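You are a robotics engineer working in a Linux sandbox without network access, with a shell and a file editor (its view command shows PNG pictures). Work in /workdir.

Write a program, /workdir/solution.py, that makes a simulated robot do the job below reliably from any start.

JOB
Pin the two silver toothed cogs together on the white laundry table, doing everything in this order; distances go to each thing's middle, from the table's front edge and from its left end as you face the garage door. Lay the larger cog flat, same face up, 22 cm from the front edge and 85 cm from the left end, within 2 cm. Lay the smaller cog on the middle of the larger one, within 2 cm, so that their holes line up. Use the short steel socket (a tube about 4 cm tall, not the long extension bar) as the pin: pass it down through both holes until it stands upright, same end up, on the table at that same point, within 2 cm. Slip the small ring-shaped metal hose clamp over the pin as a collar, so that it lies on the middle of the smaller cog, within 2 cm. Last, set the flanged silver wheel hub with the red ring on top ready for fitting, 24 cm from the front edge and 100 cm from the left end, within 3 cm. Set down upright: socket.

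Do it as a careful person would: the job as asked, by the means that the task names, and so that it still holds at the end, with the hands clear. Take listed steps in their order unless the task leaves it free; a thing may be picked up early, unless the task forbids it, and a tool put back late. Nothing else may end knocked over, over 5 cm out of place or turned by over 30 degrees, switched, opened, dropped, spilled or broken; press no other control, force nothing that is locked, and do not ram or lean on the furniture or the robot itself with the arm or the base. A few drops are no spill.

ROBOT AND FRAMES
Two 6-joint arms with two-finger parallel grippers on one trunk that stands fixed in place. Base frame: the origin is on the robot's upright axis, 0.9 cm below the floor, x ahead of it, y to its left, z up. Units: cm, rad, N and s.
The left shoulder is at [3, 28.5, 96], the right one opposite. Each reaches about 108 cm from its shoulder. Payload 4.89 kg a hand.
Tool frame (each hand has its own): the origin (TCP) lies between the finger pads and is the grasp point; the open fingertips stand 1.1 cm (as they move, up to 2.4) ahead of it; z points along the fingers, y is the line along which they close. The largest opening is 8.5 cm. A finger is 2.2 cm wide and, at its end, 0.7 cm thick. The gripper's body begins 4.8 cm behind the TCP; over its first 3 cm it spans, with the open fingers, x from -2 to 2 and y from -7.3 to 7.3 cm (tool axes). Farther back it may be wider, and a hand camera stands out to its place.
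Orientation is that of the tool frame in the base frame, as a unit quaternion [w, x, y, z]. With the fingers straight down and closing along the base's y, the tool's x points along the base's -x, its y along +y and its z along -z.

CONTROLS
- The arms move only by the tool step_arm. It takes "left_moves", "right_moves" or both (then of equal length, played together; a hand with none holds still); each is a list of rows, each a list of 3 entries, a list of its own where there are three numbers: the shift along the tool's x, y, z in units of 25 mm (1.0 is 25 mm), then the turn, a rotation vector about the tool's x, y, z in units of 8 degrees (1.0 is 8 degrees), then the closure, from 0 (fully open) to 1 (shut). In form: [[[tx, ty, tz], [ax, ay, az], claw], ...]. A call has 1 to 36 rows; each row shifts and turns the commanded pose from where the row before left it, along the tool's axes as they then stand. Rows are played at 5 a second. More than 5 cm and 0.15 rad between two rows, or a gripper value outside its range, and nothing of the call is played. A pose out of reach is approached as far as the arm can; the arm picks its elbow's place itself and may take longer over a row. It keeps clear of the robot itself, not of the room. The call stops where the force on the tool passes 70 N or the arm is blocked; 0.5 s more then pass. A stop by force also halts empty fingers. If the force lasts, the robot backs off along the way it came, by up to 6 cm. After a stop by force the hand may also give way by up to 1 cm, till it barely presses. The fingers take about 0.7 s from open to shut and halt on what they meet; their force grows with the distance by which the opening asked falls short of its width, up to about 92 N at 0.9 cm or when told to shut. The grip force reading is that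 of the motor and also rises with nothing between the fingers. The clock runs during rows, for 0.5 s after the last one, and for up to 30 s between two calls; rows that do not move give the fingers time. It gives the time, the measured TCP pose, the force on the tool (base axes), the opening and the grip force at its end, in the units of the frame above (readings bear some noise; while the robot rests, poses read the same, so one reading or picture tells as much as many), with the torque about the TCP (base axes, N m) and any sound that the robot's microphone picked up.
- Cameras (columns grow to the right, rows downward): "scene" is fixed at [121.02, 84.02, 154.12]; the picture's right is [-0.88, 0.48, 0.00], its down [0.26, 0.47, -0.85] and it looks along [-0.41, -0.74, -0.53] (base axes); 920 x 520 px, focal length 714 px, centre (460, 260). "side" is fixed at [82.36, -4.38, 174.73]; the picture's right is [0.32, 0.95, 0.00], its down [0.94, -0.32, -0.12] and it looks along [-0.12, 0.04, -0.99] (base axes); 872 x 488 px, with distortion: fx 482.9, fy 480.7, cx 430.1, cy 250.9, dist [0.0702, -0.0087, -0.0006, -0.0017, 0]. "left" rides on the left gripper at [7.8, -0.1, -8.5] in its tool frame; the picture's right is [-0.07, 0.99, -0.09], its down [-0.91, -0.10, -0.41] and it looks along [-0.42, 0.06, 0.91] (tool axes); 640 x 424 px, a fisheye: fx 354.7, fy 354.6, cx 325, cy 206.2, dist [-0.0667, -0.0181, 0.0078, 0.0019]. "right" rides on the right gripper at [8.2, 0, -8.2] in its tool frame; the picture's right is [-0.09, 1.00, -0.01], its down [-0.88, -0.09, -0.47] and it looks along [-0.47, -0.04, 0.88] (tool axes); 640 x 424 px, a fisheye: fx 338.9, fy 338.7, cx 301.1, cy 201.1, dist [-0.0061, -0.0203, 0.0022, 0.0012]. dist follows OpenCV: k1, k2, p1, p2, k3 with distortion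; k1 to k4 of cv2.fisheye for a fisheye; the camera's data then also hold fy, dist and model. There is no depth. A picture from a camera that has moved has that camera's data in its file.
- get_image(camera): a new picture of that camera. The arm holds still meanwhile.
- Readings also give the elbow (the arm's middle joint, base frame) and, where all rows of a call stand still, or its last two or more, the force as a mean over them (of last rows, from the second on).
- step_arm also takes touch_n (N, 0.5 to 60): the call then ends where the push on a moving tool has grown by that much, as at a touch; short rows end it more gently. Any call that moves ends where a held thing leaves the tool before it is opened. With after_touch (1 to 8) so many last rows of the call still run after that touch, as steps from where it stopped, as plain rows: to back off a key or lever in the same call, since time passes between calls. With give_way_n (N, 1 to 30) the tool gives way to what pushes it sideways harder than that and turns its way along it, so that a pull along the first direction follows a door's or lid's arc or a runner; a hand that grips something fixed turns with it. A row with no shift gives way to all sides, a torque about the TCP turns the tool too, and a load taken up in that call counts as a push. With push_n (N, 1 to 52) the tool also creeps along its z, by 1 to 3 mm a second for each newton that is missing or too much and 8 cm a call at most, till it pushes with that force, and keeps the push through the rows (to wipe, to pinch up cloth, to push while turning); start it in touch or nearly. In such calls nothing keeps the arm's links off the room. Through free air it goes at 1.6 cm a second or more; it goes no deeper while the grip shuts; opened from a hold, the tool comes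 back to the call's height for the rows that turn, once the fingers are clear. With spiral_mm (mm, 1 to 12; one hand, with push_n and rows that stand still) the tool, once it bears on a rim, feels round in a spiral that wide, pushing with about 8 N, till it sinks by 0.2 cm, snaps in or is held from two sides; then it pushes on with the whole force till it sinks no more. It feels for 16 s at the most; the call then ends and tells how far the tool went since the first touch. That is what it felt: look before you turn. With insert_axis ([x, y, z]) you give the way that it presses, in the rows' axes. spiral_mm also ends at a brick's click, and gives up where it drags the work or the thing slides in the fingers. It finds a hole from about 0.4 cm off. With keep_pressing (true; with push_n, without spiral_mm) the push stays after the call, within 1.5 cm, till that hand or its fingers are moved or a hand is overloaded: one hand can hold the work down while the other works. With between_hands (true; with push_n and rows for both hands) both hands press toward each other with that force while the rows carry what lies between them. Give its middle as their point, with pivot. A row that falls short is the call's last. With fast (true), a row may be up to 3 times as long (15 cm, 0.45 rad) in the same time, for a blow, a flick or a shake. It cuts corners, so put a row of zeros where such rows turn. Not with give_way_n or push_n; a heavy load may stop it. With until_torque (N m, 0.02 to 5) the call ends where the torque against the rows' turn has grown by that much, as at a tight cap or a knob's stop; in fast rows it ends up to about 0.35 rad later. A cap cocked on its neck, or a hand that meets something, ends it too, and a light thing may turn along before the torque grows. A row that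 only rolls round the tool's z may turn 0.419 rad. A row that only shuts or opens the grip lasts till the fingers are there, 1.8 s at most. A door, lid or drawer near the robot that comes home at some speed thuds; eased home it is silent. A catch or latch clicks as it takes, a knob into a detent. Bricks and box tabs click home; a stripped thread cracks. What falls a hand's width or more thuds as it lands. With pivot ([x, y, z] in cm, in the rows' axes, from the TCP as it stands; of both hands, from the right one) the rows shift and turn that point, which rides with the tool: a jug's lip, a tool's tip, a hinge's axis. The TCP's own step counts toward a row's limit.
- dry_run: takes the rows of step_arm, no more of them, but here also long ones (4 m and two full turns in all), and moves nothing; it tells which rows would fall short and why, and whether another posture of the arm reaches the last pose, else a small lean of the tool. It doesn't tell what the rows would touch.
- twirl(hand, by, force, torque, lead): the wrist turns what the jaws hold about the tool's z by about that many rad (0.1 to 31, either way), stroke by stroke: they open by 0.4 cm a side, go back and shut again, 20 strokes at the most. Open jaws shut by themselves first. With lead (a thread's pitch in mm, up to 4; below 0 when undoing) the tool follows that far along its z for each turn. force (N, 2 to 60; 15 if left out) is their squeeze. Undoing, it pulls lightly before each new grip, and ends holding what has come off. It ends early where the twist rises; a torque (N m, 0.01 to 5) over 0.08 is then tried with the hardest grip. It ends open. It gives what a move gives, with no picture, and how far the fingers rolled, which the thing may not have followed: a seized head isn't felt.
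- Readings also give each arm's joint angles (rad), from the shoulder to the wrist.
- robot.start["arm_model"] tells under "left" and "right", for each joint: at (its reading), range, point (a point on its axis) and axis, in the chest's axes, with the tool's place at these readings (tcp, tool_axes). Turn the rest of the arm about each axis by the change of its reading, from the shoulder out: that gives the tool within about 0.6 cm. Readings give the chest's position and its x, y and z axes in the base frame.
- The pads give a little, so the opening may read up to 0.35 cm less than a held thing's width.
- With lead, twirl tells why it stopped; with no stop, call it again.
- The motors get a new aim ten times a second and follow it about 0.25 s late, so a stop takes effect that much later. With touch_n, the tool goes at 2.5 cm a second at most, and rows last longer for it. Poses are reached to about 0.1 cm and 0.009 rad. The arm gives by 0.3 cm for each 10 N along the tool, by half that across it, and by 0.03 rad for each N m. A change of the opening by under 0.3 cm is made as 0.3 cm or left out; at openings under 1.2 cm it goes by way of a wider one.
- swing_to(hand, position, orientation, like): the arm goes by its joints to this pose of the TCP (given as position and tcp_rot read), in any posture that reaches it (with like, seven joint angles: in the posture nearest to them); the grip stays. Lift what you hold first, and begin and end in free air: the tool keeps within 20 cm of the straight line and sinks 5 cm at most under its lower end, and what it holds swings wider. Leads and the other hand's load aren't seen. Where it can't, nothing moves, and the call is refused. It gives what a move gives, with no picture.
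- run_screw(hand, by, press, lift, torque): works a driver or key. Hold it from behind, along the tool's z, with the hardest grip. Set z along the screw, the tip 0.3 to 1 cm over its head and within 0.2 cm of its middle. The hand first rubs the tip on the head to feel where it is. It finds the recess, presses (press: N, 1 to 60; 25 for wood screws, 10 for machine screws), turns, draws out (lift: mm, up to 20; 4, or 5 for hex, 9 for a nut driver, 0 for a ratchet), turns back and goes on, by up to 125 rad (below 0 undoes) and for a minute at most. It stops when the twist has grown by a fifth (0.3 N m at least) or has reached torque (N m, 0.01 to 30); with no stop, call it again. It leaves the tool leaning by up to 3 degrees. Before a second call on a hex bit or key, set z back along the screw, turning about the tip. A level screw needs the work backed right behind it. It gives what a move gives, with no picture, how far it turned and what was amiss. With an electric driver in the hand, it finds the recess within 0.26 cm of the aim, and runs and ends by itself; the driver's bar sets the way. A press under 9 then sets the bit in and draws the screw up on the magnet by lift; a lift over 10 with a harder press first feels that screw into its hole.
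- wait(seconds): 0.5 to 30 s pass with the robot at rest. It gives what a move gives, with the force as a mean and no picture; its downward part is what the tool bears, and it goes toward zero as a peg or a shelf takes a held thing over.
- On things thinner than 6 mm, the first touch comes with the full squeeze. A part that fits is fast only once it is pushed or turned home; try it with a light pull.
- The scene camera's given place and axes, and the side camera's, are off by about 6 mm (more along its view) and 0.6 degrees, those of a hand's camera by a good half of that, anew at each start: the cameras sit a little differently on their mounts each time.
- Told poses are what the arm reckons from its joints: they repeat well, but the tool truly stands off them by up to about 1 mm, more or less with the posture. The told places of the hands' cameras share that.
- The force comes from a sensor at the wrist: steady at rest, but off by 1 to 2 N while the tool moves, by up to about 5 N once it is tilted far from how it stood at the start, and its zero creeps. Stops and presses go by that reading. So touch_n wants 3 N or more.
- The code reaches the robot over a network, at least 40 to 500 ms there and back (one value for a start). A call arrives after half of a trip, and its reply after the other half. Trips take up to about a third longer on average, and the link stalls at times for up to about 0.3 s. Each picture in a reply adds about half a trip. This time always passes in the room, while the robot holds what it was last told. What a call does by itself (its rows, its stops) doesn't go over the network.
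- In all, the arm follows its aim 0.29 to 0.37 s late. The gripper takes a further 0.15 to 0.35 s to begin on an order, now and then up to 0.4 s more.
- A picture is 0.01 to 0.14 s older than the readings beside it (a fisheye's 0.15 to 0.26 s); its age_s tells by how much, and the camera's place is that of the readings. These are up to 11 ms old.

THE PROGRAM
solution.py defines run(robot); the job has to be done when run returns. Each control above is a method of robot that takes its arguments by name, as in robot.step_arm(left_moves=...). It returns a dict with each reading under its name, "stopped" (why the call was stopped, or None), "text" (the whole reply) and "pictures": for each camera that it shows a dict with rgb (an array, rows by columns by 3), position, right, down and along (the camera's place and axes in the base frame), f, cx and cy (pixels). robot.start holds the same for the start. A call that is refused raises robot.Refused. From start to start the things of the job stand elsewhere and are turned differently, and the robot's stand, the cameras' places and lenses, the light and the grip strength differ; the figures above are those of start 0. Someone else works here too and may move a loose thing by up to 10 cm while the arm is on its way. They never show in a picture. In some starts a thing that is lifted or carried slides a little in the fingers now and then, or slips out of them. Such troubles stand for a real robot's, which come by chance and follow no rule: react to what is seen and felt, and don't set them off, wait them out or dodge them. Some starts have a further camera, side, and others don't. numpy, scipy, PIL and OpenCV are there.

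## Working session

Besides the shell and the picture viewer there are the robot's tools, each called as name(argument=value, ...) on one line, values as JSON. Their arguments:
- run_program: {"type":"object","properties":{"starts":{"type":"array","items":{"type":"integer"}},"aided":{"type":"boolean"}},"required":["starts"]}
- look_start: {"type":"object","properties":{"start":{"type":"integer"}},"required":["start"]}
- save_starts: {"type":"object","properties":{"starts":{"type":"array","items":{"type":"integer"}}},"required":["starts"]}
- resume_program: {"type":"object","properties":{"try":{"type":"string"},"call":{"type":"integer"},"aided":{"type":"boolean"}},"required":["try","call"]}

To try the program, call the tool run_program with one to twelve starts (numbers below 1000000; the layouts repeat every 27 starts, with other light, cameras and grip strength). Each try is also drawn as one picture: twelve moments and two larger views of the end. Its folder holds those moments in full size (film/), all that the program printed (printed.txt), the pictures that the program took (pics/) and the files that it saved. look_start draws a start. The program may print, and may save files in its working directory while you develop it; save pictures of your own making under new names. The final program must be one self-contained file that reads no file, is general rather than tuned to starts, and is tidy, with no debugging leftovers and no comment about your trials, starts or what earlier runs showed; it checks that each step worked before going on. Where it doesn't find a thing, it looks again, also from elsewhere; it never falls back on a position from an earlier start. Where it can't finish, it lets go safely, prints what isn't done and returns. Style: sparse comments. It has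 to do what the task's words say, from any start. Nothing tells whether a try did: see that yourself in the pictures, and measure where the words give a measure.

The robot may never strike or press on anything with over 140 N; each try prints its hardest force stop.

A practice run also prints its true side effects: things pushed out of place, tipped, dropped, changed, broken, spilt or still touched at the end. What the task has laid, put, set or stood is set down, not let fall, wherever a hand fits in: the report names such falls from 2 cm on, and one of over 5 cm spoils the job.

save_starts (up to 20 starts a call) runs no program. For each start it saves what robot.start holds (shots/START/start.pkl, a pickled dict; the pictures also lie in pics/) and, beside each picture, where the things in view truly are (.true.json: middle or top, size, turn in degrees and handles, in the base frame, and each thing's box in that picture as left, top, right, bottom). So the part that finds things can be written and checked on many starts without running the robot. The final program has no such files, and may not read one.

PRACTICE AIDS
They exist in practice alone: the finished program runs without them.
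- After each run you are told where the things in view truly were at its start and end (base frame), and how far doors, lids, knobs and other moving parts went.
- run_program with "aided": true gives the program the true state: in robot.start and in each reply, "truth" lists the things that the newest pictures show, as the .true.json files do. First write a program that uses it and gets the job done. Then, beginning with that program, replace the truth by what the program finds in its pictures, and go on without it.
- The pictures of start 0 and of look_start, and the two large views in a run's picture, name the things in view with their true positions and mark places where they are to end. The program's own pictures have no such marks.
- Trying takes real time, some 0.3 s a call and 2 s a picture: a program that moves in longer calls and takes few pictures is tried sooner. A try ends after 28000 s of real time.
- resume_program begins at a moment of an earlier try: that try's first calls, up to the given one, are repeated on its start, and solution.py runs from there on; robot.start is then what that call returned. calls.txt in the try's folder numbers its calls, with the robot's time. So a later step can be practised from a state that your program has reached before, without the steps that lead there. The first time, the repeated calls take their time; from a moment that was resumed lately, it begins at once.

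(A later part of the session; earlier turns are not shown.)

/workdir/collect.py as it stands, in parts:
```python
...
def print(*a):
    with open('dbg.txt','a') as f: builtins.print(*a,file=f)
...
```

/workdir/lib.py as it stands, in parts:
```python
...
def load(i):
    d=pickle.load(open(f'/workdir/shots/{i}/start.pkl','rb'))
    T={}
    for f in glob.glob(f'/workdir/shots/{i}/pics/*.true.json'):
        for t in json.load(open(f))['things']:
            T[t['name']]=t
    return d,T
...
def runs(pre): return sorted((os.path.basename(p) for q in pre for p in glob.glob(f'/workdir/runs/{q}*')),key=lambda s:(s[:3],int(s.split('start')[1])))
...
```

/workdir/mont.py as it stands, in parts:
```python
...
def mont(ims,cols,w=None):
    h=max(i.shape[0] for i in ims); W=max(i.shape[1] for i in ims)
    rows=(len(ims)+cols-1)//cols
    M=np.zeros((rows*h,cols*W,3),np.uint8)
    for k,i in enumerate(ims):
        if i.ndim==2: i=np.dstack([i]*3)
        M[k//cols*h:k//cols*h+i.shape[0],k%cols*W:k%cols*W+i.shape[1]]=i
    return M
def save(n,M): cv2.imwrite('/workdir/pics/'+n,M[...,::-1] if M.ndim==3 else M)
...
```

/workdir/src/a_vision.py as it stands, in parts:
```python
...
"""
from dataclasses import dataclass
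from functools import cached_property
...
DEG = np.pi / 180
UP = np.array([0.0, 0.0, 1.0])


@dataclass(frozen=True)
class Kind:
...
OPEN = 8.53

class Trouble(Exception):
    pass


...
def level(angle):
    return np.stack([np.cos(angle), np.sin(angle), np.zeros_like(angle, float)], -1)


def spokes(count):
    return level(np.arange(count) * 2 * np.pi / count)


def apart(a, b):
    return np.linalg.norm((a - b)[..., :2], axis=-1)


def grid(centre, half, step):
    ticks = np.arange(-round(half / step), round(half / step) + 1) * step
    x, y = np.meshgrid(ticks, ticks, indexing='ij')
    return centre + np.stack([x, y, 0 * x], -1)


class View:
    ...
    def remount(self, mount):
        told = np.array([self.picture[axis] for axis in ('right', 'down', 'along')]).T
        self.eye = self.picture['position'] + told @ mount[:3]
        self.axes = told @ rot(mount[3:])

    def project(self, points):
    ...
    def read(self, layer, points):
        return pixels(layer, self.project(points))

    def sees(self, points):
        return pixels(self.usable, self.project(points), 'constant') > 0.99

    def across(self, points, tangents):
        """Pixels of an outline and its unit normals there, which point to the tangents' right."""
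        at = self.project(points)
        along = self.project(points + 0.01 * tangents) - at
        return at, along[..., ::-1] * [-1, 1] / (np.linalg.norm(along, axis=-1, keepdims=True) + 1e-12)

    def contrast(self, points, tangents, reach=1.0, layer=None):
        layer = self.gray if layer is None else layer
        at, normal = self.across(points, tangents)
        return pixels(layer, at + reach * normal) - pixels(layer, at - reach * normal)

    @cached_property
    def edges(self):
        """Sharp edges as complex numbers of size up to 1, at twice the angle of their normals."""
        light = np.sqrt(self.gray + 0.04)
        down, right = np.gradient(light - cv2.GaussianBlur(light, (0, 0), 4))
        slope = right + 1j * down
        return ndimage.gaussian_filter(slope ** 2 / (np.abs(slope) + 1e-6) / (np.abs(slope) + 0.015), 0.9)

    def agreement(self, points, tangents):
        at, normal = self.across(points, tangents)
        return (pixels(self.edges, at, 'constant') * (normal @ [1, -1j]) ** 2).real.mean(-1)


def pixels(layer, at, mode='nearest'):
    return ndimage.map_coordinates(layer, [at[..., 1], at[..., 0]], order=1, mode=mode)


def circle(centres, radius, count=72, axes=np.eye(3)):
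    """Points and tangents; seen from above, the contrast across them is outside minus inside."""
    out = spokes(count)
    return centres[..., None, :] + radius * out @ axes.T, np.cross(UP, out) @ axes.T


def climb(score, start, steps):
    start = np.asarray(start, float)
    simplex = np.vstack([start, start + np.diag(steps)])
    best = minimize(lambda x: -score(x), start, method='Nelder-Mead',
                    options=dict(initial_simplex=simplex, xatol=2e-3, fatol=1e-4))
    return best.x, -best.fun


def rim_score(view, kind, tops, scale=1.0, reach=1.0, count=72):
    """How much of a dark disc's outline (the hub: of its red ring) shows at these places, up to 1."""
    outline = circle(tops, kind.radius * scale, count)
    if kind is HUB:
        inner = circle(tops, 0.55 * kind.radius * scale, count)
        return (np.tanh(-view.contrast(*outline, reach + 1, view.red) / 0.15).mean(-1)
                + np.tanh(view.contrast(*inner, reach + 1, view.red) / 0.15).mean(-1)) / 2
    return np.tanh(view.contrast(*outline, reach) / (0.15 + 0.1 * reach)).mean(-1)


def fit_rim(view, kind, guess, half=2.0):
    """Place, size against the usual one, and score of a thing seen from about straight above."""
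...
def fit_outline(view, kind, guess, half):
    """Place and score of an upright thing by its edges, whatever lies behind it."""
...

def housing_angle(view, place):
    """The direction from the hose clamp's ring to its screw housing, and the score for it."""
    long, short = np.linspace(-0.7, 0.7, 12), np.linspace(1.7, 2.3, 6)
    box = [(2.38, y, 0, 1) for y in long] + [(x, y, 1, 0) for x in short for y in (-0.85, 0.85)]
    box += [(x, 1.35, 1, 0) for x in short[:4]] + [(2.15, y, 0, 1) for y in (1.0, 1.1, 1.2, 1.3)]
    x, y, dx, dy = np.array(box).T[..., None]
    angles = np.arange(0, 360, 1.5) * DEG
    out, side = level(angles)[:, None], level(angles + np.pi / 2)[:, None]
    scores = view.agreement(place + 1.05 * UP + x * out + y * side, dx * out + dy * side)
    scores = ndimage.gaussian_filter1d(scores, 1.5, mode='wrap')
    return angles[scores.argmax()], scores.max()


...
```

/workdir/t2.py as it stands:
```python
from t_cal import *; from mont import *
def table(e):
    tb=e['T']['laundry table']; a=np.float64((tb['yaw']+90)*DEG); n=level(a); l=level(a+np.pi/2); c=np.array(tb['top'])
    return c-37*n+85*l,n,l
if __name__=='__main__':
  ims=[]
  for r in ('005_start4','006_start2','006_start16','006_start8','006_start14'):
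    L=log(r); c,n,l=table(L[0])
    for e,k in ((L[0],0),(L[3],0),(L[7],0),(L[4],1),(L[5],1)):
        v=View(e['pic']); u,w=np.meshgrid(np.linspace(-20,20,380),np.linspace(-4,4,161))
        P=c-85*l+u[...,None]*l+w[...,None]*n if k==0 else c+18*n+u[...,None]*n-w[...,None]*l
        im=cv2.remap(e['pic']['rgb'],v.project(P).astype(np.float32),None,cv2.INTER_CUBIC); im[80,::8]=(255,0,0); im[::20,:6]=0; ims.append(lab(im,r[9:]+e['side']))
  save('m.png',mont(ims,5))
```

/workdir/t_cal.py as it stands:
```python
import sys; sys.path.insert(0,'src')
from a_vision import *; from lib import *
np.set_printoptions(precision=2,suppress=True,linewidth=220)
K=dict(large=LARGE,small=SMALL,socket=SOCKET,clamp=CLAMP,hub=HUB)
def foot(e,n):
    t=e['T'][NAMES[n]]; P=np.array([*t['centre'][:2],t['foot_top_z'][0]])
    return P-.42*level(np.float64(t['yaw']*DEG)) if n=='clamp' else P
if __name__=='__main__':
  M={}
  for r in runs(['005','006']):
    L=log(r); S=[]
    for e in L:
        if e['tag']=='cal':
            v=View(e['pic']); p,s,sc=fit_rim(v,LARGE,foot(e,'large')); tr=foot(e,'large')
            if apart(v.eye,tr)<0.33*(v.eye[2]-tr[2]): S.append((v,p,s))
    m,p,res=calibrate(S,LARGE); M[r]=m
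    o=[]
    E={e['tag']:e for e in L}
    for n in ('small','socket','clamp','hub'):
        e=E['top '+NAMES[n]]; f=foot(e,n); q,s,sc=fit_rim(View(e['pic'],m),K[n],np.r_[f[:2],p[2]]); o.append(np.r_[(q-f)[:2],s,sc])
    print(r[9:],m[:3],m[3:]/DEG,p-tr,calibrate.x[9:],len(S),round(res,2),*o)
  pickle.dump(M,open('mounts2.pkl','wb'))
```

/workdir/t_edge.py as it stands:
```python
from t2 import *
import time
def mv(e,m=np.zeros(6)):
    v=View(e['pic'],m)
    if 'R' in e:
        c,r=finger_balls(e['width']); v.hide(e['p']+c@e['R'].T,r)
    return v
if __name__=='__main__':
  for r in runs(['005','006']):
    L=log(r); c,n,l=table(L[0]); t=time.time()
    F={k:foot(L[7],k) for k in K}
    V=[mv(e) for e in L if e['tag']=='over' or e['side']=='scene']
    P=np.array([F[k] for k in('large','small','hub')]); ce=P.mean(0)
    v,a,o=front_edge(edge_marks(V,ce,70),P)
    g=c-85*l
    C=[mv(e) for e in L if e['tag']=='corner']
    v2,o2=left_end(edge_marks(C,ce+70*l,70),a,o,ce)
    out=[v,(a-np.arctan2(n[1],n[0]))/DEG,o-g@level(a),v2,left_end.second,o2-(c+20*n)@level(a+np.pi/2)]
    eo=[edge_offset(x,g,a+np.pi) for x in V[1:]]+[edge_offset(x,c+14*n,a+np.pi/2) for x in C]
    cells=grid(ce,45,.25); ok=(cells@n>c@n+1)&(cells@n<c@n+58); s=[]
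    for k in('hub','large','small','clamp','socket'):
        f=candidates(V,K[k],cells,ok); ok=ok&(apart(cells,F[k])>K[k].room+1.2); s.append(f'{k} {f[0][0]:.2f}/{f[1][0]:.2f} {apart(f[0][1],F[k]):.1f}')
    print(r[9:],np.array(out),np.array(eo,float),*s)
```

```bash
cd /workdir && cat > t_lay.py <<'E'
from t_cal import *
from collections import defaultdict
D=defaultdict(list)
for i in ids():
    d,T=load(i); tb=T['laundry table']; a=np.float64((tb['yaw']+90)*DEG); n=level(a); l=level(a+np.pi/2); c=np.array(tb['top'])-37*n+85*l
    for k,t in T.items():
        if 'centre' in t: p=np.array(t['centre'])-c; D[k].append([p@n,-p@l,*t['size']])
for k,v in D.items():
    v=np.array(v); print(k.ljust(28),len(v),v[:,:2].min(0),v[:,:2].max(0),v[:,2:].min(0),v[:,2:].max(0))
E
python3 t_lay.py
cat > t_fp.py <<'E'
from t_edge import *
from collections import defaultdict
M=pickle.load(open('mounts.pkl','rb')); rng=np.random.default_rng(0)
R=defaultdict(list)
for r in ['005_start0','005_start4']+[f'006_start{i}' for i in (2,3,8,11,12,7,10,16)]:
    L=log(r); E={e['tag']:e for e in L}
    for n in K:
        e=E['top '+NAMES[n]]; v=mv(e,M[r]); f=foot(e,n)
        for k in K:
            if k!='hub': R[f'top {n} as {k}'].append([fit_outline(v,K[k],f,2.5)[1],*fit_rim(v,K[k],f,2.5)[1:]])
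            else: R[f'top {n} as {k}'].append([0,*fit_rim(v,K[k],f,2.5)[1:]])
    z=f[2]
    if r!='005_start0':
      for n in ('large','small','socket','clamp'):
        e=E['placed '+NAMES[n]]; v=mv(e,M[r]); f=foot(e,'large')
        for k,h in (('large',0),('small',.9),('socket',0),('clamp',1.8)):
            R[f'placed {n} as {k}'].append([fit_outline(v,K[k],f+h*UP,2.5)[1],*fit_rim(v,K[k],f+h*UP,2.5)[1:]])
    for e in L:
        if e['tag']=='over' or e is E['cal']:
            v=mv(e,M[r])
            for k in ('large','small','socket','clamp'):
                f=foot(e,k)
                if v.sees(f[None])[0]:
                    R[f'{e["tag"]} {k}'].append([fit_outline(v,K[k],f,.6)[1],fit_outline(v,K[k],f+6*level(rng.uniform(0,7,1))[0],.6)[1],apart(f,v.eye)])
for k,v in R.items():
    v=np.array(v); print(k.ljust(28),len(v),v.min(0),np.median(v,0),v.max(0))
E
time python3 t_fp.py
```

```text
top large as large           10 [0.23 0.98 0.56] [0.37 1.   0.59] [0.42 1.03 0.61]
top large as small           10 [0.14 0.91 0.18] [0.22 0.99 0.2 ] [0.25 1.3  0.57]
top large as socket          10 [0.12 0.19 0.22] [0.19 0.75 0.31] [0.23 1.02 0.68]
top large as clamp           10 [0.14 0.94 0.22] [0.15 1.02 0.27] [0.19 1.09 0.32]
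top large as hub             10 [0.   0.9  0.05] [0.   1.   0.07] [0.   1.12 0.1 ]
top small as large           10 [0.16 0.8  0.41] [0.23 0.8  0.58] [0.27 0.88 0.64]
top small as small           10 [0.28 0.97 0.55] [0.35 1.   0.61] [0.41 1.03 0.64]
top small as socket          10 [0.14 0.19 0.23] [0.19 1.08 0.29] [0.23 1.13 0.39]
top small as clamp           10 [0.14 0.67 0.27] [0.15 0.84 0.3 ] [0.19 1.07 0.33]
top small as hub             10 [0.   0.89 0.05] [0.   1.05 0.08] [0.   1.15 0.11]
top socket as large          10 [0.13 0.21 0.04] [0.17 0.96 0.07] [0.18 1.02 0.66]
top socket as small          10 [0.13 0.26 0.06] [0.17 0.63 0.28] [0.18 1.06 0.66]
top socket as socket         10 [0.31 0.89 0.49] [0.34 0.97 0.63] [0.37 1.01 0.72]
top socket as clamp          10 [0.06 0.55 0.49] [0.1  0.6  0.63] [0.13 0.62 0.72]
top socket as hub            10 [0.   0.85 0.01] [0.   0.95 0.02] [0.   1.08 0.03]
top clamp as large           10 [0.14 0.37 0.08] [0.19 0.43 0.43] [0.24 0.99 0.68]
top clamp as small           10 [0.15 0.47 0.12] [0.19 0.53 0.44] [0.26 0.9  0.6 ]
top clamp as socket          10 [0.15 0.42 0.27] [0.17 0.75 0.3 ] [0.21 1.08 0.33]
top clamp as clamp           10 [0.36 0.95 0.48] [0.41 1.01 0.56] [0.49 1.02 0.68]
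top clamp as hub             10 [0.   0.92 0.04] [0.   1.01 0.05] [0.   1.06 0.07]
top hub as large             10 [0.15 0.84 0.31] [0.18 0.88 0.39] [0.22 0.96 0.52]
top hub as small             10 [0.22 0.89 0.25] [0.26 1.04 0.32] [0.28 1.1  0.52]
top hub as socket            10 [0.1  0.6  0.17] [0.14 0.87 0.23] [0.19 1.1  0.29]
top hub as clamp             10 [0.24 0.89 0.15] [0.31 1.04 0.26] [0.34 1.42 0.7 ]
top hub as hub               10 [0.   0.94 0.98] [0.   0.98 0.99] [0.   1.01 0.99]
over large                   19 [ 0.15 -0.    8.05] [ 0.25  0.02 24.1 ] [ 0.31  0.05 33.56]
over small                   20 [ 0.14 -0.01 12.25] [ 0.25  0.03 28.8 ] [ 0.29  0.06 43.05]
over socket                  16 [ 0.33  0.02 18.84] [ 0.46  0.04 38.09] [ 0.54  0.25 47.38]
over clamp                   20 [0.36 0.   7.58] [ 0.44  0.01 22.24] [ 0.54  0.12 40.46]
cal large                    10 [0.18 0.   0.3 ] [0.29 0.02 0.63] [0.4  0.04 1.25]
cal small                    10 [ 0.18  0.   10.03] [ 0.24  0.03 25.39] [ 0.33  0.08 29.58]
cal socket                   8 [ 0.08  0.   18.64] [ 0.5   0.02 23.9 ] [ 0.55  0.07 35.63]
cal clamp                    7 [ 0.34  0.   14.17] [ 0.45  0.01 21.73] [ 0.49  0.12 32.54]
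placed large as large        9 [0.23 0.97 0.54] [0.38 1.   0.59] [0.42 1.03 0.61]
placed large as small        9 [0.13 0.91 0.16] [0.2  1.09 0.23] [0.26 1.27 0.54]
placed large as socket       9 [0.12 0.47 0.21] [0.18 0.75 0.29] [0.21 1.08 0.38]
placed large as clamp        9 [0.09 0.95 0.24] [0.14 0.99 0.27] [0.16 1.03 0.28]
placed small as large        9 [0.35 0.98 0.54] [0.45 1.   0.6 ] [0.51 1.03 0.63]
placed small as small        9 [0.27 0.86 0.16] [0.32 1.   0.2 ] [0.35 1.14 0.29]
placed small as socket       9 [0.23 0.9  0.25] [0.28 0.99 0.29] [0.37 1.32 0.33]
placed small as clamp        9 [0.11 0.88 0.24] [0.16 0.99 0.26] [0.18 1.08 0.3 ]
placed socket as large       9 [0.33 0.97 0.55] [0.44 1.01 0.6 ] [0.48 1.03 0.64]
placed socket as small       9 [0.26 0.94 0.18] [0.33 1.02 0.22] [0.38 1.2  0.61]
placed socket as socket      9 [0.5  0.87 0.24] [0.52 0.96 0.29] [0.6  1.24 0.31]
placed socket as clamp       9 [0.14 0.93 0.24] [0.16 1.02 0.3 ] [0.21 1.07 0.33]
placed clamp as large        9 [0.33 0.98 0.54] [0.39 1.   0.62] [0.48 1.03 0.64]
placed clamp as small        9 [0.3  0.93 0.2 ] [0.37 0.97 0.24] [0.39 1.13 0.28]
placed clamp as socket       9 [0.52 0.76 0.29] [0.57 1.01 0.36] [0.62 1.14 0.46]
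placed clamp as clamp        9 [0.62 0.95 0.26] [0.64 0.98 0.31] [0.67 1.08 0.79]Traceback (most recent call last):
  File "/workdir/t_lay.py", line 7, in <module>
    if 'centre' in t: p=np.array(t['centre'])-c; D[k].append([p@n,-p@l,*t['size']])
                                                                        ~^^^^^^^^
KeyError: 'size'

real	0m34.336s
user	0m34.253s
sys	0m0.272s
```

```bash
cd /workdir && sed -i "s/\*t\['size'\]/*t.get('size',[0,0,0])/" t_lay.py && python3 t_lay.py; python3 - <<'E'
from t_edge import *
ims=[]
for r in ('005_start4','006_start2','006_start16','006_start8','006_start14','006_start11'):
    L=log(r); e=[e for e in L if e['tag']=='cal'][-1]; ims.append(lab(e['pic']['rgb'],r))
save('m.png',mont(ims,3))
E
```

```text
large greasy cog             40 [ 5.24 77.29] [ 29.11 103.19] [8.  8.  0.9] [8.  8.  0.9]
small greasy cog             40 [ 7.36 66.07] [29.39 76.76] [6.4 6.4 0.9] [6.4 6.4 0.9]
ten mm socket                40 [17.5 66. ] [45.   86.48] [1.8 1.7 3.8] [1.8 1.7 3.8]
hose clamp                   40 [ 1.7  64.43] [ 31.1  105.82] [4.1 3.3 1.2] [4.1 3.3 1.2]
wheel hub                    40 [31.07 76.15] [ 50.03 108.92] [7.2 7.2 5.2] [7.2 7.2 5.2]
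face cloth                   37 [16.58 44.72] [17.19 45.06] [0. 0. 0.] [0. 0. 0.]
pet bowl                     4 [10.92 12.76] [13.35 17.64] [19.  18.5  5.5] [19.  18.5  5.5]
hub bearing                  6 [31.07 77.6 ] [ 38.81 100.43] [0. 0. 0.] [0. 0. 0.]
dish towel                   6 [ 19.23 144.97] [ 19.74 145.17] [0. 0. 0.] [0. 0. 0.]
kibble tub                   3 [30.83 13.59] [33.46 19.17] [13.  12.7 14. ] [13.  12.7 14. ]
plastic cup                  2 [40.61 32.49] [43.51 33.37] [ 7.8  7.6 11. ] [ 7.8  7.6 11. ]
socket extension             2 [42.82 59.87] [44.82 61.29] [12.8  1.3  1.1] [13.7  1.4  1.2]
```

View /workdir/pics/m.png

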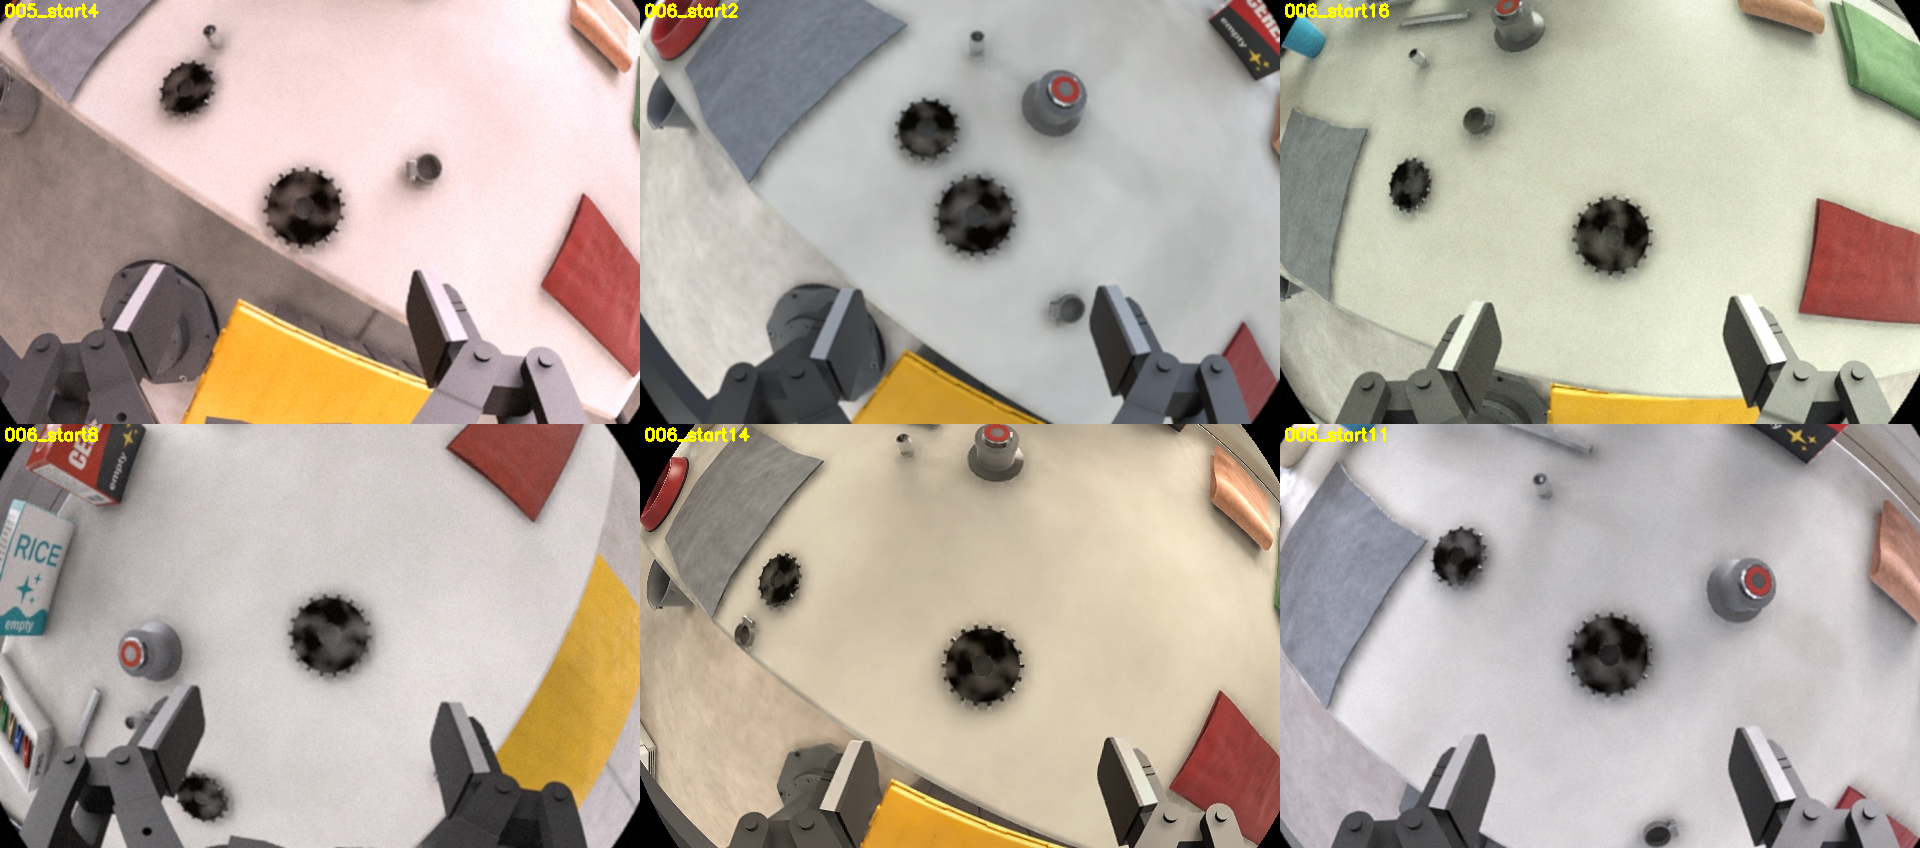

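```bash
cd /workdir && cp src/a_vision.py a_vision_old.py && python3 - <<'E'
s=open('src/a_vision.py').read()
a=s.index("    def contrast(self"); b=s.index("def housing_angle")
new='''    @cached_property
    def edges(self):
        return edge_field(np.sqrt(self.gray + 0.04))

    @cached_property
    def red_edges(self):
        return edge_field(np.maximum(self.red - 0.12, 0))

    def agreement(self, points, tangents, red=False):
        """For each point of an outline, how well an edge in the picture runs along it, up to 1."""
        at, normal = self.across(points, tangents)
        return (pixels(self.red_edges if red else self.edges, at, 'constant') * (normal @ [1, -1j]) ** 2).real

    def clutter(self, points):
        """From 0 where the bare table shows to 1 where something else does."""
        table = np.median(self.rgb[::4, ::4][self.gray[::4, ::4] > 0.7], axis=0)
        unlike = self.read(np.abs(self.rgb - table).max(2), points)
        return np.where(self.sees(points), np.clip((unlike - 0.15) / 0.2, 0, 1), 0.2)


def edge_field(layer):
    """Sharp edges as complex numbers of size up to 1, at twice the angle of their normals."""
    down, right = np.gradient(layer - cv2.GaussianBlur(layer, (0, 0), 4))
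    slope = right + 1j * down
    return ndimage.gaussian_filter(slope ** 2 / (np.abs(slope) + 1e-6) / (np.abs(slope) + 0.015), 0.9)


def pixels(layer, at, mode='nearest'):
    return ndimage.map_coordinates(layer, [at[..., 1], at[..., 0]], order=1, mode=mode)


def circle(centre, radius, count=48):
    out = spokes(count)
    return centre + radius * out, np.cross(UP, out)


def climb(score, start, steps):
    start = np.asarray(start, float)
    simplex = np.vstack([start, start + np.diag(steps)])
    return minimize(lambda x: -score(x), start, method='Nelder-Mead',
                    options=dict(initial_simplex=simplex, xatol=2e-3, fatol=1e-4)).x


def outline(kind, toward_eye, count):
    """Points and tangents of the edges that show of an upright tube, from its foot; the top's come first."""
    parts = [circle(kind.height * UP, radius, count) for radius in (kind.radius, kind.bore)]
    slope = toward_eye * [1, 1, 0] / toward_eye[2]
    for radius, side in () if kind is HUB else ((kind.radius, 1), (kind.bore, -1)):
        points, tangents = circle(np.zeros(3), radius, count)
        at_top = points * (1 - kind.height / toward_eye[2]) + slope * kind.height
        shows = (side * (apart(at_top, 0) - radius) > 0.12) & (side * points @ slope > 0)
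        parts.append((points[shows], tangents[shows]))
    return [np.concatenate(part) for part in zip(*parts)]


def sight(view, kind, guess, half):
    """Fits a thing's outline within half of the guess. The score counts the worse half of its top."""
    def agreement(places, size=1.0):
        return view.agreement(places + points * [size, size, 1], tangents, kind is HUB)

    points, tangents = outline(kind, view.eye - guess, 48)
    places = grid(guess, half, 0.1).reshape(-1, 1, 3)
    place = places[agreement(places).mean(1).argmax(), 0]
    points, tangents = outline(kind, view.eye - place, 160)
    x, y, size = climb(lambda x: agreement(place + [x[0], x[1], 0], x[2]).mean(), [0, 0, 1], [0.05, 0.05, 0.02])
    place = place + [x, y, 0]
    sectors = agreement(place, size)[:320].reshape(2, 8, -1).mean((0, 2))
    return Sighting(view, place, size, np.sort(sectors)[:4].mean())


def calibrate(sightings, kind):
    """A hand camera's mount, a thing's place and the worst miss in pixels, from sightings in many poses."""
    rims = [s.view.across(*circle(s.place + kind.height * UP, kind.radius * s.size, 8)) for s in sightings]

    def misses(x):
        rows = []
        for sighting, (at, normal) in zip(sightings, rims):
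            sighting.view.remount(x[:6])
            model = sighting.view.project(circle(x[6:9] + kind.height * UP, x[9], 8)[0])
            rows.append(((model - at) * normal).sum(1) + x[10])
        return np.concatenate(rows)

    def residuals(x):
        return np.r_[misses(x) / 0.4, x[:3] / 0.3, x[3:6] / 0.006, (x[9] / kind.radius - 1) / 0.02, x[10] / 0.2]

    x = least_squares(residuals, np.r_[np.zeros(6), sightings[-1].place, kind.radius, 0], x_scale='jac').x
    calibrate.x = x  # DEV
    return x[:6], x[6:9], np.abs(misses(x)).max()


'''
s=s[:a]+new+s[b:]
s=s.replace("dx * out + dy * side)\n","dx * out + dy * side).mean(1)\n")
a=s.index("@dataclass"); b=s.index("class Trouble")
s=s[:a]+'''Kind = namedtuple('Kind', 'name radius bore height room grip_width opening grip_height')
Sighting = namedtuple('Sighting', 'view place size score')
Pose = namedtuple('Pose', 'p heading tilt')

LARGE = Kind('larger cog', 3.97, 1.16, 0.9, 4.3, 7.9, OPEN, 0.15)
SMALL = Kind('smaller cog', 3.17, 1.16, 0.9, 3.5, 6.3, 7.4, 0.15)
SOCKET = Kind('socket', 0.82, 0.6, 3.8, 0.9, 1.73, 3.5, 2.15)
CLAMP = Kind('hose clamp', 1.6, 1.45, 1.2, 2.5, 3.3, 4.8, 0.15)
HUB = Kind('wheel hub', 1.45, 0.8, 6.25, 3.6, 5.1, 7.5, 2.4)
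COGS = (LARGE, SMALL)
KINDS = (LARGE, SMALL, SOCKET, CLAMP, HUB)


'''+s[b:]
s=s.replace("UP = np.array([0.0, 0.0, 1.0])\n\n\n","UP = np.array([0.0, 0.0, 1.0])\nOPEN = 8.53\n\n").replace("from dataclasses import dataclass","from collections import namedtuple")
open('src/a_vision.py','w').write(s)
E
cat > t_fp.py <<'E'
from t_edge import *
from collections import defaultdict
rng=np.random.default_rng(0)
R=defaultdict(list); M={}
for r in runs(['005','006']):
    L=log(r); E={e['tag']:e for e in L}
    C=[e for e in L if e['tag']=='cal']; tr=foot(C[0],'large')
    S=[sight(mv(e),LARGE,tr,2) for e in C]
    m,p,res=calibrate(S,LARGE); M[r]=m
    o=[]
    for n in ('small','socket','clamp','hub'):
        e=E['top '+NAMES[n]]; f=foot(e,n); s=sight(mv(e,m),K[n],np.r_[f[:2],p[2]],2); o.append(np.r_[(s.place-f)[:2]])
    print(r[9:],m[:3],m[3:]/DEG,p-tr,calibrate.x[9:],len(S),round(res,2),*o)
    if r[9:] in('1','5','9','14'): continue
    for n in K:
        e=E['top '+NAMES[n]]; v=mv(e,M[r]); f=foot(e,n)
        for k in K:
            s=sight(v,K[k],f,2.5); R[f'top {n} as {k}'].append([s.score,s.size])
    if r!='005_start0':
      for n in ('large','small','socket','clamp'):
        e=E['placed '+NAMES[n]]; v=mv(e,M[r]); f=foot(e,'large')
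        for k,h in (('large',0),('small',.9),('socket',0),('clamp',1.8)):
            s=sight(v,K[k],f+h*UP,2.5); R[f'placed {n} as {k}'].append([s.score,s.size])
    for e in L:
        if e['tag']=='over' or e is E['cal']:
            v=mv(e,M[r])
            for k in K:
                f=foot(e,k)
                if v.sees(f[None]+K[k].height*UP)[0]:
                    R[f'{e["tag"]} {k}'].append([sight(v,K[k],f,.6).score,sight(v,K[k],f+6*level(rng.uniform(0,7,1))[0],.6).score])
    for tg in ('hover','near','over'):
        for n in K:
            if tg+' '+NAMES[n] in E:
                e=E[tg+' '+NAMES[n]]; f=foot(e,n); s=sight(mv(e,m),K[n],f,1.5); R[tg+'_'+n].append([s.score,s.size,apart(s.place,f)])
pickle.dump(M,open('mounts2.pkl','wb'))
for k,v in R.items():
    v=np.array(v)
    if v[:,0].max()>.05: print(k.ljust(28),len(v),v.min(0),np.median(v,0),v.max(0))
E
time python3 t_fp.py
```

```text
0 [ 0.03  0.   -0.01] [-0.02  0.52  0.31] [-0.04 -0.08 -0.08] [ 3.96 -0.38] 8 0.84 [0.03 0.02] [-0.09 -0.01] [-0.19  0.14] [ 0.01 -0.05]
4 [0.67 0.08 0.97] [ 0.31 -2.2   1.1 ] [ 0.08  0.23 -0.19] [3.75 0.18] 8 9.56 [0.09 0.09] [0.19 0.08] [0.19 0.16] [ 0.16 -0.17]
6 [ 0.14 -0.11  0.23] [0.16 0.28 0.05] [0.   0.02 0.03] [ 3.95 -0.09] 4 0.48 [-0.13 -0.01] [-0.13 -0.12] [ 3.05 -0.17] [-0.03 -0.01]
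1 [ 0.6   0.18 -0.08] [-0.44  0.16 -0.15] [ 0.03 -0.04 -0.04] [ 3.96 -0.08] 8 1.14 [0.06 0.03] [ 0.07 -0.12] [-0.04  0.14] [0.04 0.04]
2 [-0.23  0.26 -0.7 ] [ 0.54  0.18 -0.94] [-0.09 -0.04  0.31] [ 3.99 -0.87] 8 4.3 [-0.08  0.19] [0.08 0.05] [-0.14 -0.03] [-0.06  0.01]
3 [-0.19 -0.11  0.06] [-0.   -0.01 -0.37] [-0.17  0.03 -0.05] [ 3.97 -0.58] 8 1.51 [-0.33  0.22] [-0.03  0.19] [-0.33  0.01] [0.09 0.13]
5 [-0.05  0.15  0.28] [ 0.39 -0.07 -0.35] [-0.03 -0.05  0.06] [ 3.98 -0.77] 8 3.01 [-0.07  0.02] [-0.03 -0.03] [-0.04  0.06] [-0.   -0.09]
7 [0.18 0.11 0.53] [-0.22  0.15 -0.29] [ 0.02  0.03 -0.26] [ 3.98 -0.25] 7 0.8 [-0.11  0.11] [-0.02  0.31] [-0.12  0.01] [ 0.08 -0.09]
8 [-0.45 -0.14 -1.61] [-0.5   1.2  -3.22] [ 0.06 -0.07  0.27] [4.15 0.03] 8 13.34 [0.01 0.09] [0.03 0.2 ] [0.17 0.01] [0.14 0.2 ]
9 [0.22 0.19 0.07] [-0.22  0.24 -0.19] [-0.02  0.03  0.12] [ 3.93 -0.15] 7 0.87 [0.01 0.08] [ 0.1  -0.09] [ 0.01 -0.07] [ 0.09 -0.04]
10 [ 0.1  -0.05  0.01] [-0.25 -0.1  -0.29] [-0.04  0.07 -0.08] [ 3.94 -0.16] 7 0.73 [ 0.03 -0.04] [0.13 0.19] [0.05 0.09] [ 0.11 -0.  ]
11 [0.2  0.12 0.46] [-0.09  0.01 -0.22] [ 0.12 -0.03 -0.06] [ 3.96 -0.12] 6 0.7 [0.12 0.14] [0.24 0.22] [ 0.17 -0.19] [ 0.19 -0.16]
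12 [ 0.2  -0.1  -0.39] [-0.46  0.25  0.46] [-0.02  0.07 -0.05] [ 3.96 -0.4 ] 8 1.22 [-0.1   0.12] [-0.03  0.06] [-0.05 -0.02] [-0.03  0.06]
14 [-0.23  0.03 -0.28] [-0.26  0.25 -0.04] [-0.15  0.08 -0.02] [ 3.95 -0.33] 8 1.09 [-0.18 -0.04] [-0.08 -0.06] [-0.12 -0.05] [-0.17  0.12]
16 [ 0.19  0.23 -0.25] [-0.09 -0.07 -0.06] [-0.1  -0.01  0.02] [ 3.98 -0.53] 6 1.73 [-0.09  0.05] [ 0.11 -0.  ] [ 0.09 -0.12] [-0.19 -0.06]
top large as large           11 [0.24 0.92] [0.32 0.99] [0.41 1.03]
top large as small           11 [0.07 0.93] [0.16 1.01] [0.22 1.19]
top large as socket          11 [-0.01  0.94] [0.16 1.12] [0.32 1.29]
top large as clamp           11 [0.03 0.84] [0.06 0.95] [0.09 1.02]
top small as large           11 [0.1  0.94] [0.2  0.99] [0.27 1.02]
top small as small           11 [0.2  0.93] [0.34 0.99] [0.4  1.02]
top small as socket          11 [0.02 0.95] [0.13 1.08] [0.29 1.29]
top small as clamp           11 [-0.02  0.71] [0.05 0.94] [0.33 1.07]
top socket as large          11 [0.1  0.74] [0.15 0.96] [0.2  1.03]
top socket as small          11 [0.1  0.78] [0.15 0.96] [0.25 1.02]
top socket as socket         11 [0.26 0.94] [0.29 0.99] [0.58 1.06]
top socket as clamp          11 [-0.    0.46] [0.34 0.57] [0.41 1.02]
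top clamp as large           11 [0.   0.95] [0.13 1.01] [0.21 1.04]
top clamp as small           11 [-0.    0.99] [0.13 1.02] [0.22 1.06]
top clamp as socket          11 [0.   0.97] [0.2 1.4] [0.45 1.73]
top clamp as clamp           11 [0.   0.91] [0.36 0.97] [0.48 1.01]
top hub as large             11 [-0.06  0.9 ] [0.1  1.01] [0.16 1.06]
top hub as small             11 [-0.06  0.92] [0.15 0.99] [0.24 1.01]
top hub as socket            11 [-0.04  0.95] [-0.01  1.05] [0.57 1.18]
top hub as clamp             11 [-0.04  1.02] [0.45 1.35] [0.67 1.45]
top hub as hub               11 [0.63 0.9 ] [0.72 0.97] [0.74 1.06]
over large                   20 [ 0.06 -0.11] [ 0.18 -0.02] [0.27 0.01]
over small                   22 [ 0.01 -0.02] [ 0.17 -0.01] [0.28 0.02]
over socket                  14 [-0.02 -0.16] [0.44 0.  ] [0.6  0.04]
over clamp                   22 [ 0.2  -0.09] [ 0.43 -0.  ] [0.59 0.02]
over hub                     15 [-0.13 -0.22] [ 0.26 -0.03] [0.6  0.33]
cal large                    11 [ 0.13 -0.05] [ 0.26 -0.01] [0.44 0.01]
cal small                    9 [ 0.14 -0.05] [ 0.2  -0.02] [ 0.3 -0. ]
cal clamp                    7 [ 0.17 -0.03] [0.36 0.  ] [0.59 0.01]
cal hub                      8 [ 0.45 -0.03] [ 0.66 -0.02] [0.77 0.12]
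hover_large                  11 [0.05 0.98 0.07] [0.32 1.   0.1 ] [0.36 1.03 0.19]
hover_small                  11 [0.06 0.95 0.02] [0.32 1.   0.12] [0.37 1.02 0.18]
hover_socket                 11 [0.28 0.92 0.02] [0.39 1.   0.12] [0.5  1.1  0.36]
hover_clamp                  11 [0.   0.9  0.03] [0.32 1.01 0.14] [0.43 1.07 2.12]
hover_hub                    11 [0.19 0.89 0.04] [0.68 0.98 0.09] [0.73 1.07 0.36]
near_large                   11 [0.11 0.96 0.02] [0.33 1.   0.12] [0.38 1.09 0.44]
near_small                   11 [0.16 0.85 0.04] [0.33 0.99 0.13] [0.4  1.05 0.25]
near_socket                  11 [0.3  0.95 0.02] [0.37 0.99 0.1 ] [0.56 1.07 0.45]
near_clamp                   11 [0.   0.85 0.02] [0.37 1.01 0.12] [0.4  1.07 1.59]
over_large                   11 [0.11 0.96 0.02] [0.3 1.  0.1] [0.37 1.09 0.58]
over_small                   11 [0.15 0.97 0.05] [0.35 1.   0.12] [0.43 1.05 0.58]
over_socket                  11 [0.27 0.84 0.04] [0.35 1.   0.09] [0.49 1.08 0.6 ]
over_clamp                   11 [0.   0.89 0.05] [0.3  1.01 0.2 ] [0.58 1.05 2.12]
over_hub                     11 [0.21 0.82 0.03] [0.6  0.98 0.18] [0.69 1.02 0.82]
placed large as large        10 [0.23 0.9 ] [0.32 0.99] [0.41 1.05]
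placed large as small        10 [0.05 0.91] [0.15 0.97] [0.24 1.14]
placed large as socket       10 [0.05 0.86] [0.1  1.08] [0.31 1.25]
placed large as clamp        10 [0.   0.86] [0.04 0.94] [0.08 1.  ]
placed small as large        10 [0.34 0.92] [0.44 0.99] [0.5  1.04]
placed small as small        10 [0.16 0.97] [0.29 0.99] [0.32 1.05]
placed small as socket       10 [0.11 1.02] [0.35 1.17] [0.55 1.35]
placed small as clamp        10 [-0.01  0.6 ] [0.37 0.7 ] [0.53 0.99]
placed socket as large       10 [0.12 0.98] [0.42 0.99] [0.46 1.05]
placed socket as small       10 [0.18 0.97] [0.28 0.99] [0.35 1.06]
placed socket as socket      10 [0.48 0.95] [0.55 1.02] [0.62 1.1 ]
placed socket as clamp       10 [0.   0.51] [0.48 0.62] [0.56 1.01]
placed clamp as large        10 [0.29 0.98] [0.36 0.99] [0.44 1.03]
placed clamp as small        10 [0.21 0.95] [0.26 1.01] [0.29 1.04]
placed clamp as socket       10 [0.52 0.95] [0.64 1.03] [0.71 1.09]
placed clamp as clamp        10 [0.1  0.85] [0.59 1.  ] [0.62 1.08]
cal socket                   7 [ 0.29 -0.13] [0.5 0. ] [0.61 0.01]
real	0m49.975s
user	0m49.736s
sys	0m0.404s
```

```bash
cd /workdir && python3 - <<'E'
s=open('src/a_vision.py').read()
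a=s.index("    down, right = np.gradient(layer - "); b=s.index("def pixels")
s=s[:a]+'''    down, right = np.gradient(layer)
    slope = np.hypot(down, right) + 1e-6
    around = cv2.GaussianBlur(slope, (0, 0), 3)
    ridge = np.tanh(2 * np.maximum(slope - around, 0) / (around + 0.006))
    return ndimage.gaussian_filter(ridge * ((right + 1j * down) / slope) ** 2, 0.7)


'''+s[b:]
s=s.replace("x[2]).mean(), [0, 0, 1]","x[2]).mean() - 10 * (x[2] - 1) ** 2,\n                       [0, 0, 1]")
open('src/a_vision.py','w').write(s)
s=open('t_fp.py').read()
s=s.replace("in('1','5','9','14')","in('1','5','9','14','6','0')").replace("v[:,0].max()>.05","v[:,0].max()>.12")
open('t_fp.py','w').write(s)
E
time python3 t_fp.py
```

```text
0 [ 0.04  0.   -0.01] [-0.01  0.49  0.3 ] [-0.03 -0.08 -0.09] [ 3.97 -0.15] 8 0.73 [-0.   -0.01] [ 0.06 -0.11] [-0.16  0.09] [ 0.02 -0.05]
4 [ 0.08  0.05 -0.49] [-0.14 -0.16 -0.05] [-0.01 -0.02  0.05] [ 3.97 -0.17] 8 0.8 [-0.01 -0.01] [-0.01 -0.05] [0.   0.05] [-0.02 -0.02]
6 [ 0.14 -0.15  0.28] [0.12 0.28 0.07] [ 0.01  0.01 -0.02] [ 3.96 -0.06] 4 0.33 [-0.07 -0.  ] [-0.09 -0.11] [ 2.   -0.36] [0.05 0.01]
1 [ 0.57  0.2  -0.07] [-0.4   0.23 -0.12] [ 0.02 -0.04 -0.02] [3.97 0.03] 8 0.93 [0.05 0.03] [ 0.07 -0.12] [-0.07  0.11] [0.03 0.05]
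2 [-0.25  0.05 -0.37] [ 0.23  0.28 -0.84] [-0.05 -0.03 -0.07] [ 3.97 -0.17] 8 0.94 [0.   0.13] [0.   0.12] [-0.05 -0.02] [0.04 0.07]
3 [-0.16 -0.06  0.04] [ 0.13 -0.06 -0.31] [-0.17  0.03 -0.03] [ 3.98 -0.29] 8 1.32 [-0.3   0.22] [-0.02  0.2 ] [-0.34  0.  ] [0.08 0.11]
5 [-0.06  0.15  0.3 ] [ 0.41  0.01 -0.29] [-0.   -0.06  0.03] [ 3.97 -0.28] 8 0.62 [-0.03 -0.02] [-0.03 -0.03] [-0.08 -0.1 ] [ 0.01 -0.09]
7 [0.18 0.11 0.54] [-0.24  0.15 -0.32] [ 0.02  0.03 -0.24] [ 3.98 -0.09] 7 0.67 [-0.11  0.11] [0.   0.11] [-0.12 -0.  ] [ 0.07 -0.09]
8 [-0.    0.11 -0.29] [ 0.08 -0.12  0.44] [ 0.03 -0.02 -0.04] [ 3.95 -0.01] 8 0.66 [-0.02  0.02] [-0.01  0.04] [0.03 0.11] [0.   0.09]
9 [0.23 0.15 0.07] [-0.33  0.18 -0.21] [-0.01  0.03  0.12] [3.95 0.01] 7 0.71 [0.02 0.09] [0.02 0.02] [ 0.   -0.04] [ 0.1  -0.03]
10 [ 0.09 -0.04  0.01] [-0.21 -0.09 -0.33] [-0.03  0.07 -0.07] [3.95 0.01] 7 0.71 [ 0.04 -0.04] [ 0.09 -0.  ] [0.01 0.04] [ 0.11 -0.01]
11 [0.18 0.1  0.44] [-0.13  0.05 -0.2 ] [ 0.12 -0.03 -0.05] [ 3.97 -0.03] 6 0.53 [0.11 0.13] [0.23 0.21] [ 0.06 -0.19] [ 0.19 -0.15]
12 [ 0.19 -0.03 -0.42] [-0.28  0.31  0.56] [-0.02  0.07 -0.04] [ 3.97 -0.08] 8 0.55 [-0.09  0.1 ] [-0.04  0.04] [-0.07 -0.04] [-0.04  0.05]
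14 [-0.21  0.02 -0.3 ] [-0.27  0.21 -0.  ] [-0.14  0.08 -0.03] [ 3.97 -0.11] 8 0.85 [-0.16 -0.05] [-0.16  0.09] [-0.1  -0.05] [-0.16  0.12]
16 [ 0.15  0.21 -0.25] [-0.13  0.06 -0.04] [-0.11 -0.03  0.03] [ 3.99 -0.16] 6 0.84 [-0.06  0.02] [-0.03 -0.13] [ 0.05 -0.18] [-0.18 -0.05]
top large as large           9 [0.31 0.99] [0.38 0.99] [0.51 1.  ]
top large as small           9 [0.03 0.99] [0.12 1.01] [0.26 1.02]
top large as socket          9 [0.04 0.99] [0.09 1.  ] [0.13 1.02]
top small as large           9 [0.08 1.  ] [0.15 1.02] [0.28 1.04]
top small as small           9 [0.27 0.99] [0.38 1.  ] [0.49 1.  ]
top small as socket          9 [0.04 0.99] [0.09 1.  ] [0.13 1.01]
top socket as socket         9 [0.33 0.98] [0.4  0.98] [0.49 0.99]
top clamp as clamp           9 [0.3  0.97] [0.41 0.98] [0.48 1.  ]
top hub as large             9 [0.06 0.89] [0.08 1.  ] [0.39 1.02]
top hub as small             9 [0.12 1.  ] [0.22 1.03] [0.28 1.04]
top hub as hub               9 [0.84 0.96] [0.88 0.98] [0.89 0.99]
placed large as large        9 [0.23 0.99] [0.37 0.99] [0.5 1. ]
placed large as small        9 [0.02 0.96] [0.11 0.99] [0.27 1.  ]
placed small as large        9 [0.3  0.99] [0.4  0.99] [0.44 1.  ]
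placed small as small        9 [0.19 0.96] [0.26 0.98] [0.28 0.99]
placed socket as large       9 [0.27 0.99] [0.31 0.99] [0.36 1.  ]
placed socket as small       9 [0.13 0.98] [0.18 0.99] [0.21 1.  ]
placed socket as socket      9 [0.39 1.  ] [0.42 1.01] [0.49 1.02]
placed clamp as large        9 [0.11 0.99] [0.24 1.  ] [0.3  1.02]
placed clamp as small        9 [0.09 0.97] [0.1  1.01] [0.15 1.03]
placed clamp as socket       9 [0.36 1.  ] [0.41 1.01] [0.51 1.01]
placed clamp as clamp        9 [0.4  0.99] [0.41 1.01] [0.44 1.02]
over large                   17 [ 0.07 -0.05] [ 0.2  -0.01] [0.28 0.02]
over small                   18 [ 0.04 -0.03] [ 0.18 -0.  ] [0.32 0.06]
over socket                  11 [ 0.18 -0.02] [ 0.29 -0.01] [0.51 0.01]
over clamp                   18 [ 0.19 -0.02] [0.49 0.  ] [0.63 0.03]
over hub                     13 [ 0. -0.] [0.31 0.  ] [0.49 0.  ]
cal large                    9 [ 0.25 -0.04] [ 0.31 -0.01] [ 0.44 -0.01]
cal small                    9 [ 0.11 -0.06] [ 0.24 -0.02] [0.31 0.01]
cal socket                   7 [ 0.36 -0.02] [0.51 0.  ] [0.64 0.05]
cal clamp                    6 [ 0.12 -0.02] [ 0.43 -0.  ] [0.59 0.02]
hover_large                  9 [0.31 0.99 0.03] [0.37 1.   0.07] [0.4  1.01 0.2 ]
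hover_small                  9 [0.31 0.99 0.03] [0.39 1.   0.08] [0.48 1.01 0.19]
hover_socket                 9 [0.38 0.97 0.03] [0.39 0.98 0.06] [0.43 1.   0.19]
hover_clamp                  9 [0.19 1.   0.03] [0.4  1.01 0.1 ] [0.44 1.02 0.23]
hover_hub                    9 [0.74 0.97 0.05] [0.79 0.99 0.09] [0.88 0.99 0.24]
near_large                   9 [0.31 0.98 0.04] [0.39 1.   0.11] [0.45 1.01 0.15]
near_small                   9 [0.33 0.98 0.04] [0.36 0.99 0.11] [0.47 1.01 0.2 ]
near_socket                  9 [0.35 0.96 0.02] [0.42 0.98 0.09] [0.5  1.   0.17]
near_clamp                   9 [0.21 1.   0.02] [0.4  1.01 0.14] [0.42 1.02 0.21]
over_large                   9 [0.29 0.99 0.03] [0.36 1.   0.07] [0.41 1.02 0.22]
over_small                   9 [0.31 0.99 0.05] [0.45 1.   0.08] [0.48 1.03 0.28]
over_socket                  9 [0.22 0.96 0.02] [0.29 1.   0.08] [0.43 1.02 0.21]
over_clamp                   9 [0.16 1.01 0.06] [0.25 1.02 0.13] [0.36 1.04 0.3 ]
over_hub                     9 [0.53 0.96 0.03] [0.72 0.99 0.1 ] [0.83 1.01 0.43]
cal hub                      6 [0.38 0.  ] [0.61 0.  ] [0.77 0.  ]
real	0m44.677s
user	0m44.575s
sys	0m0.296s
```

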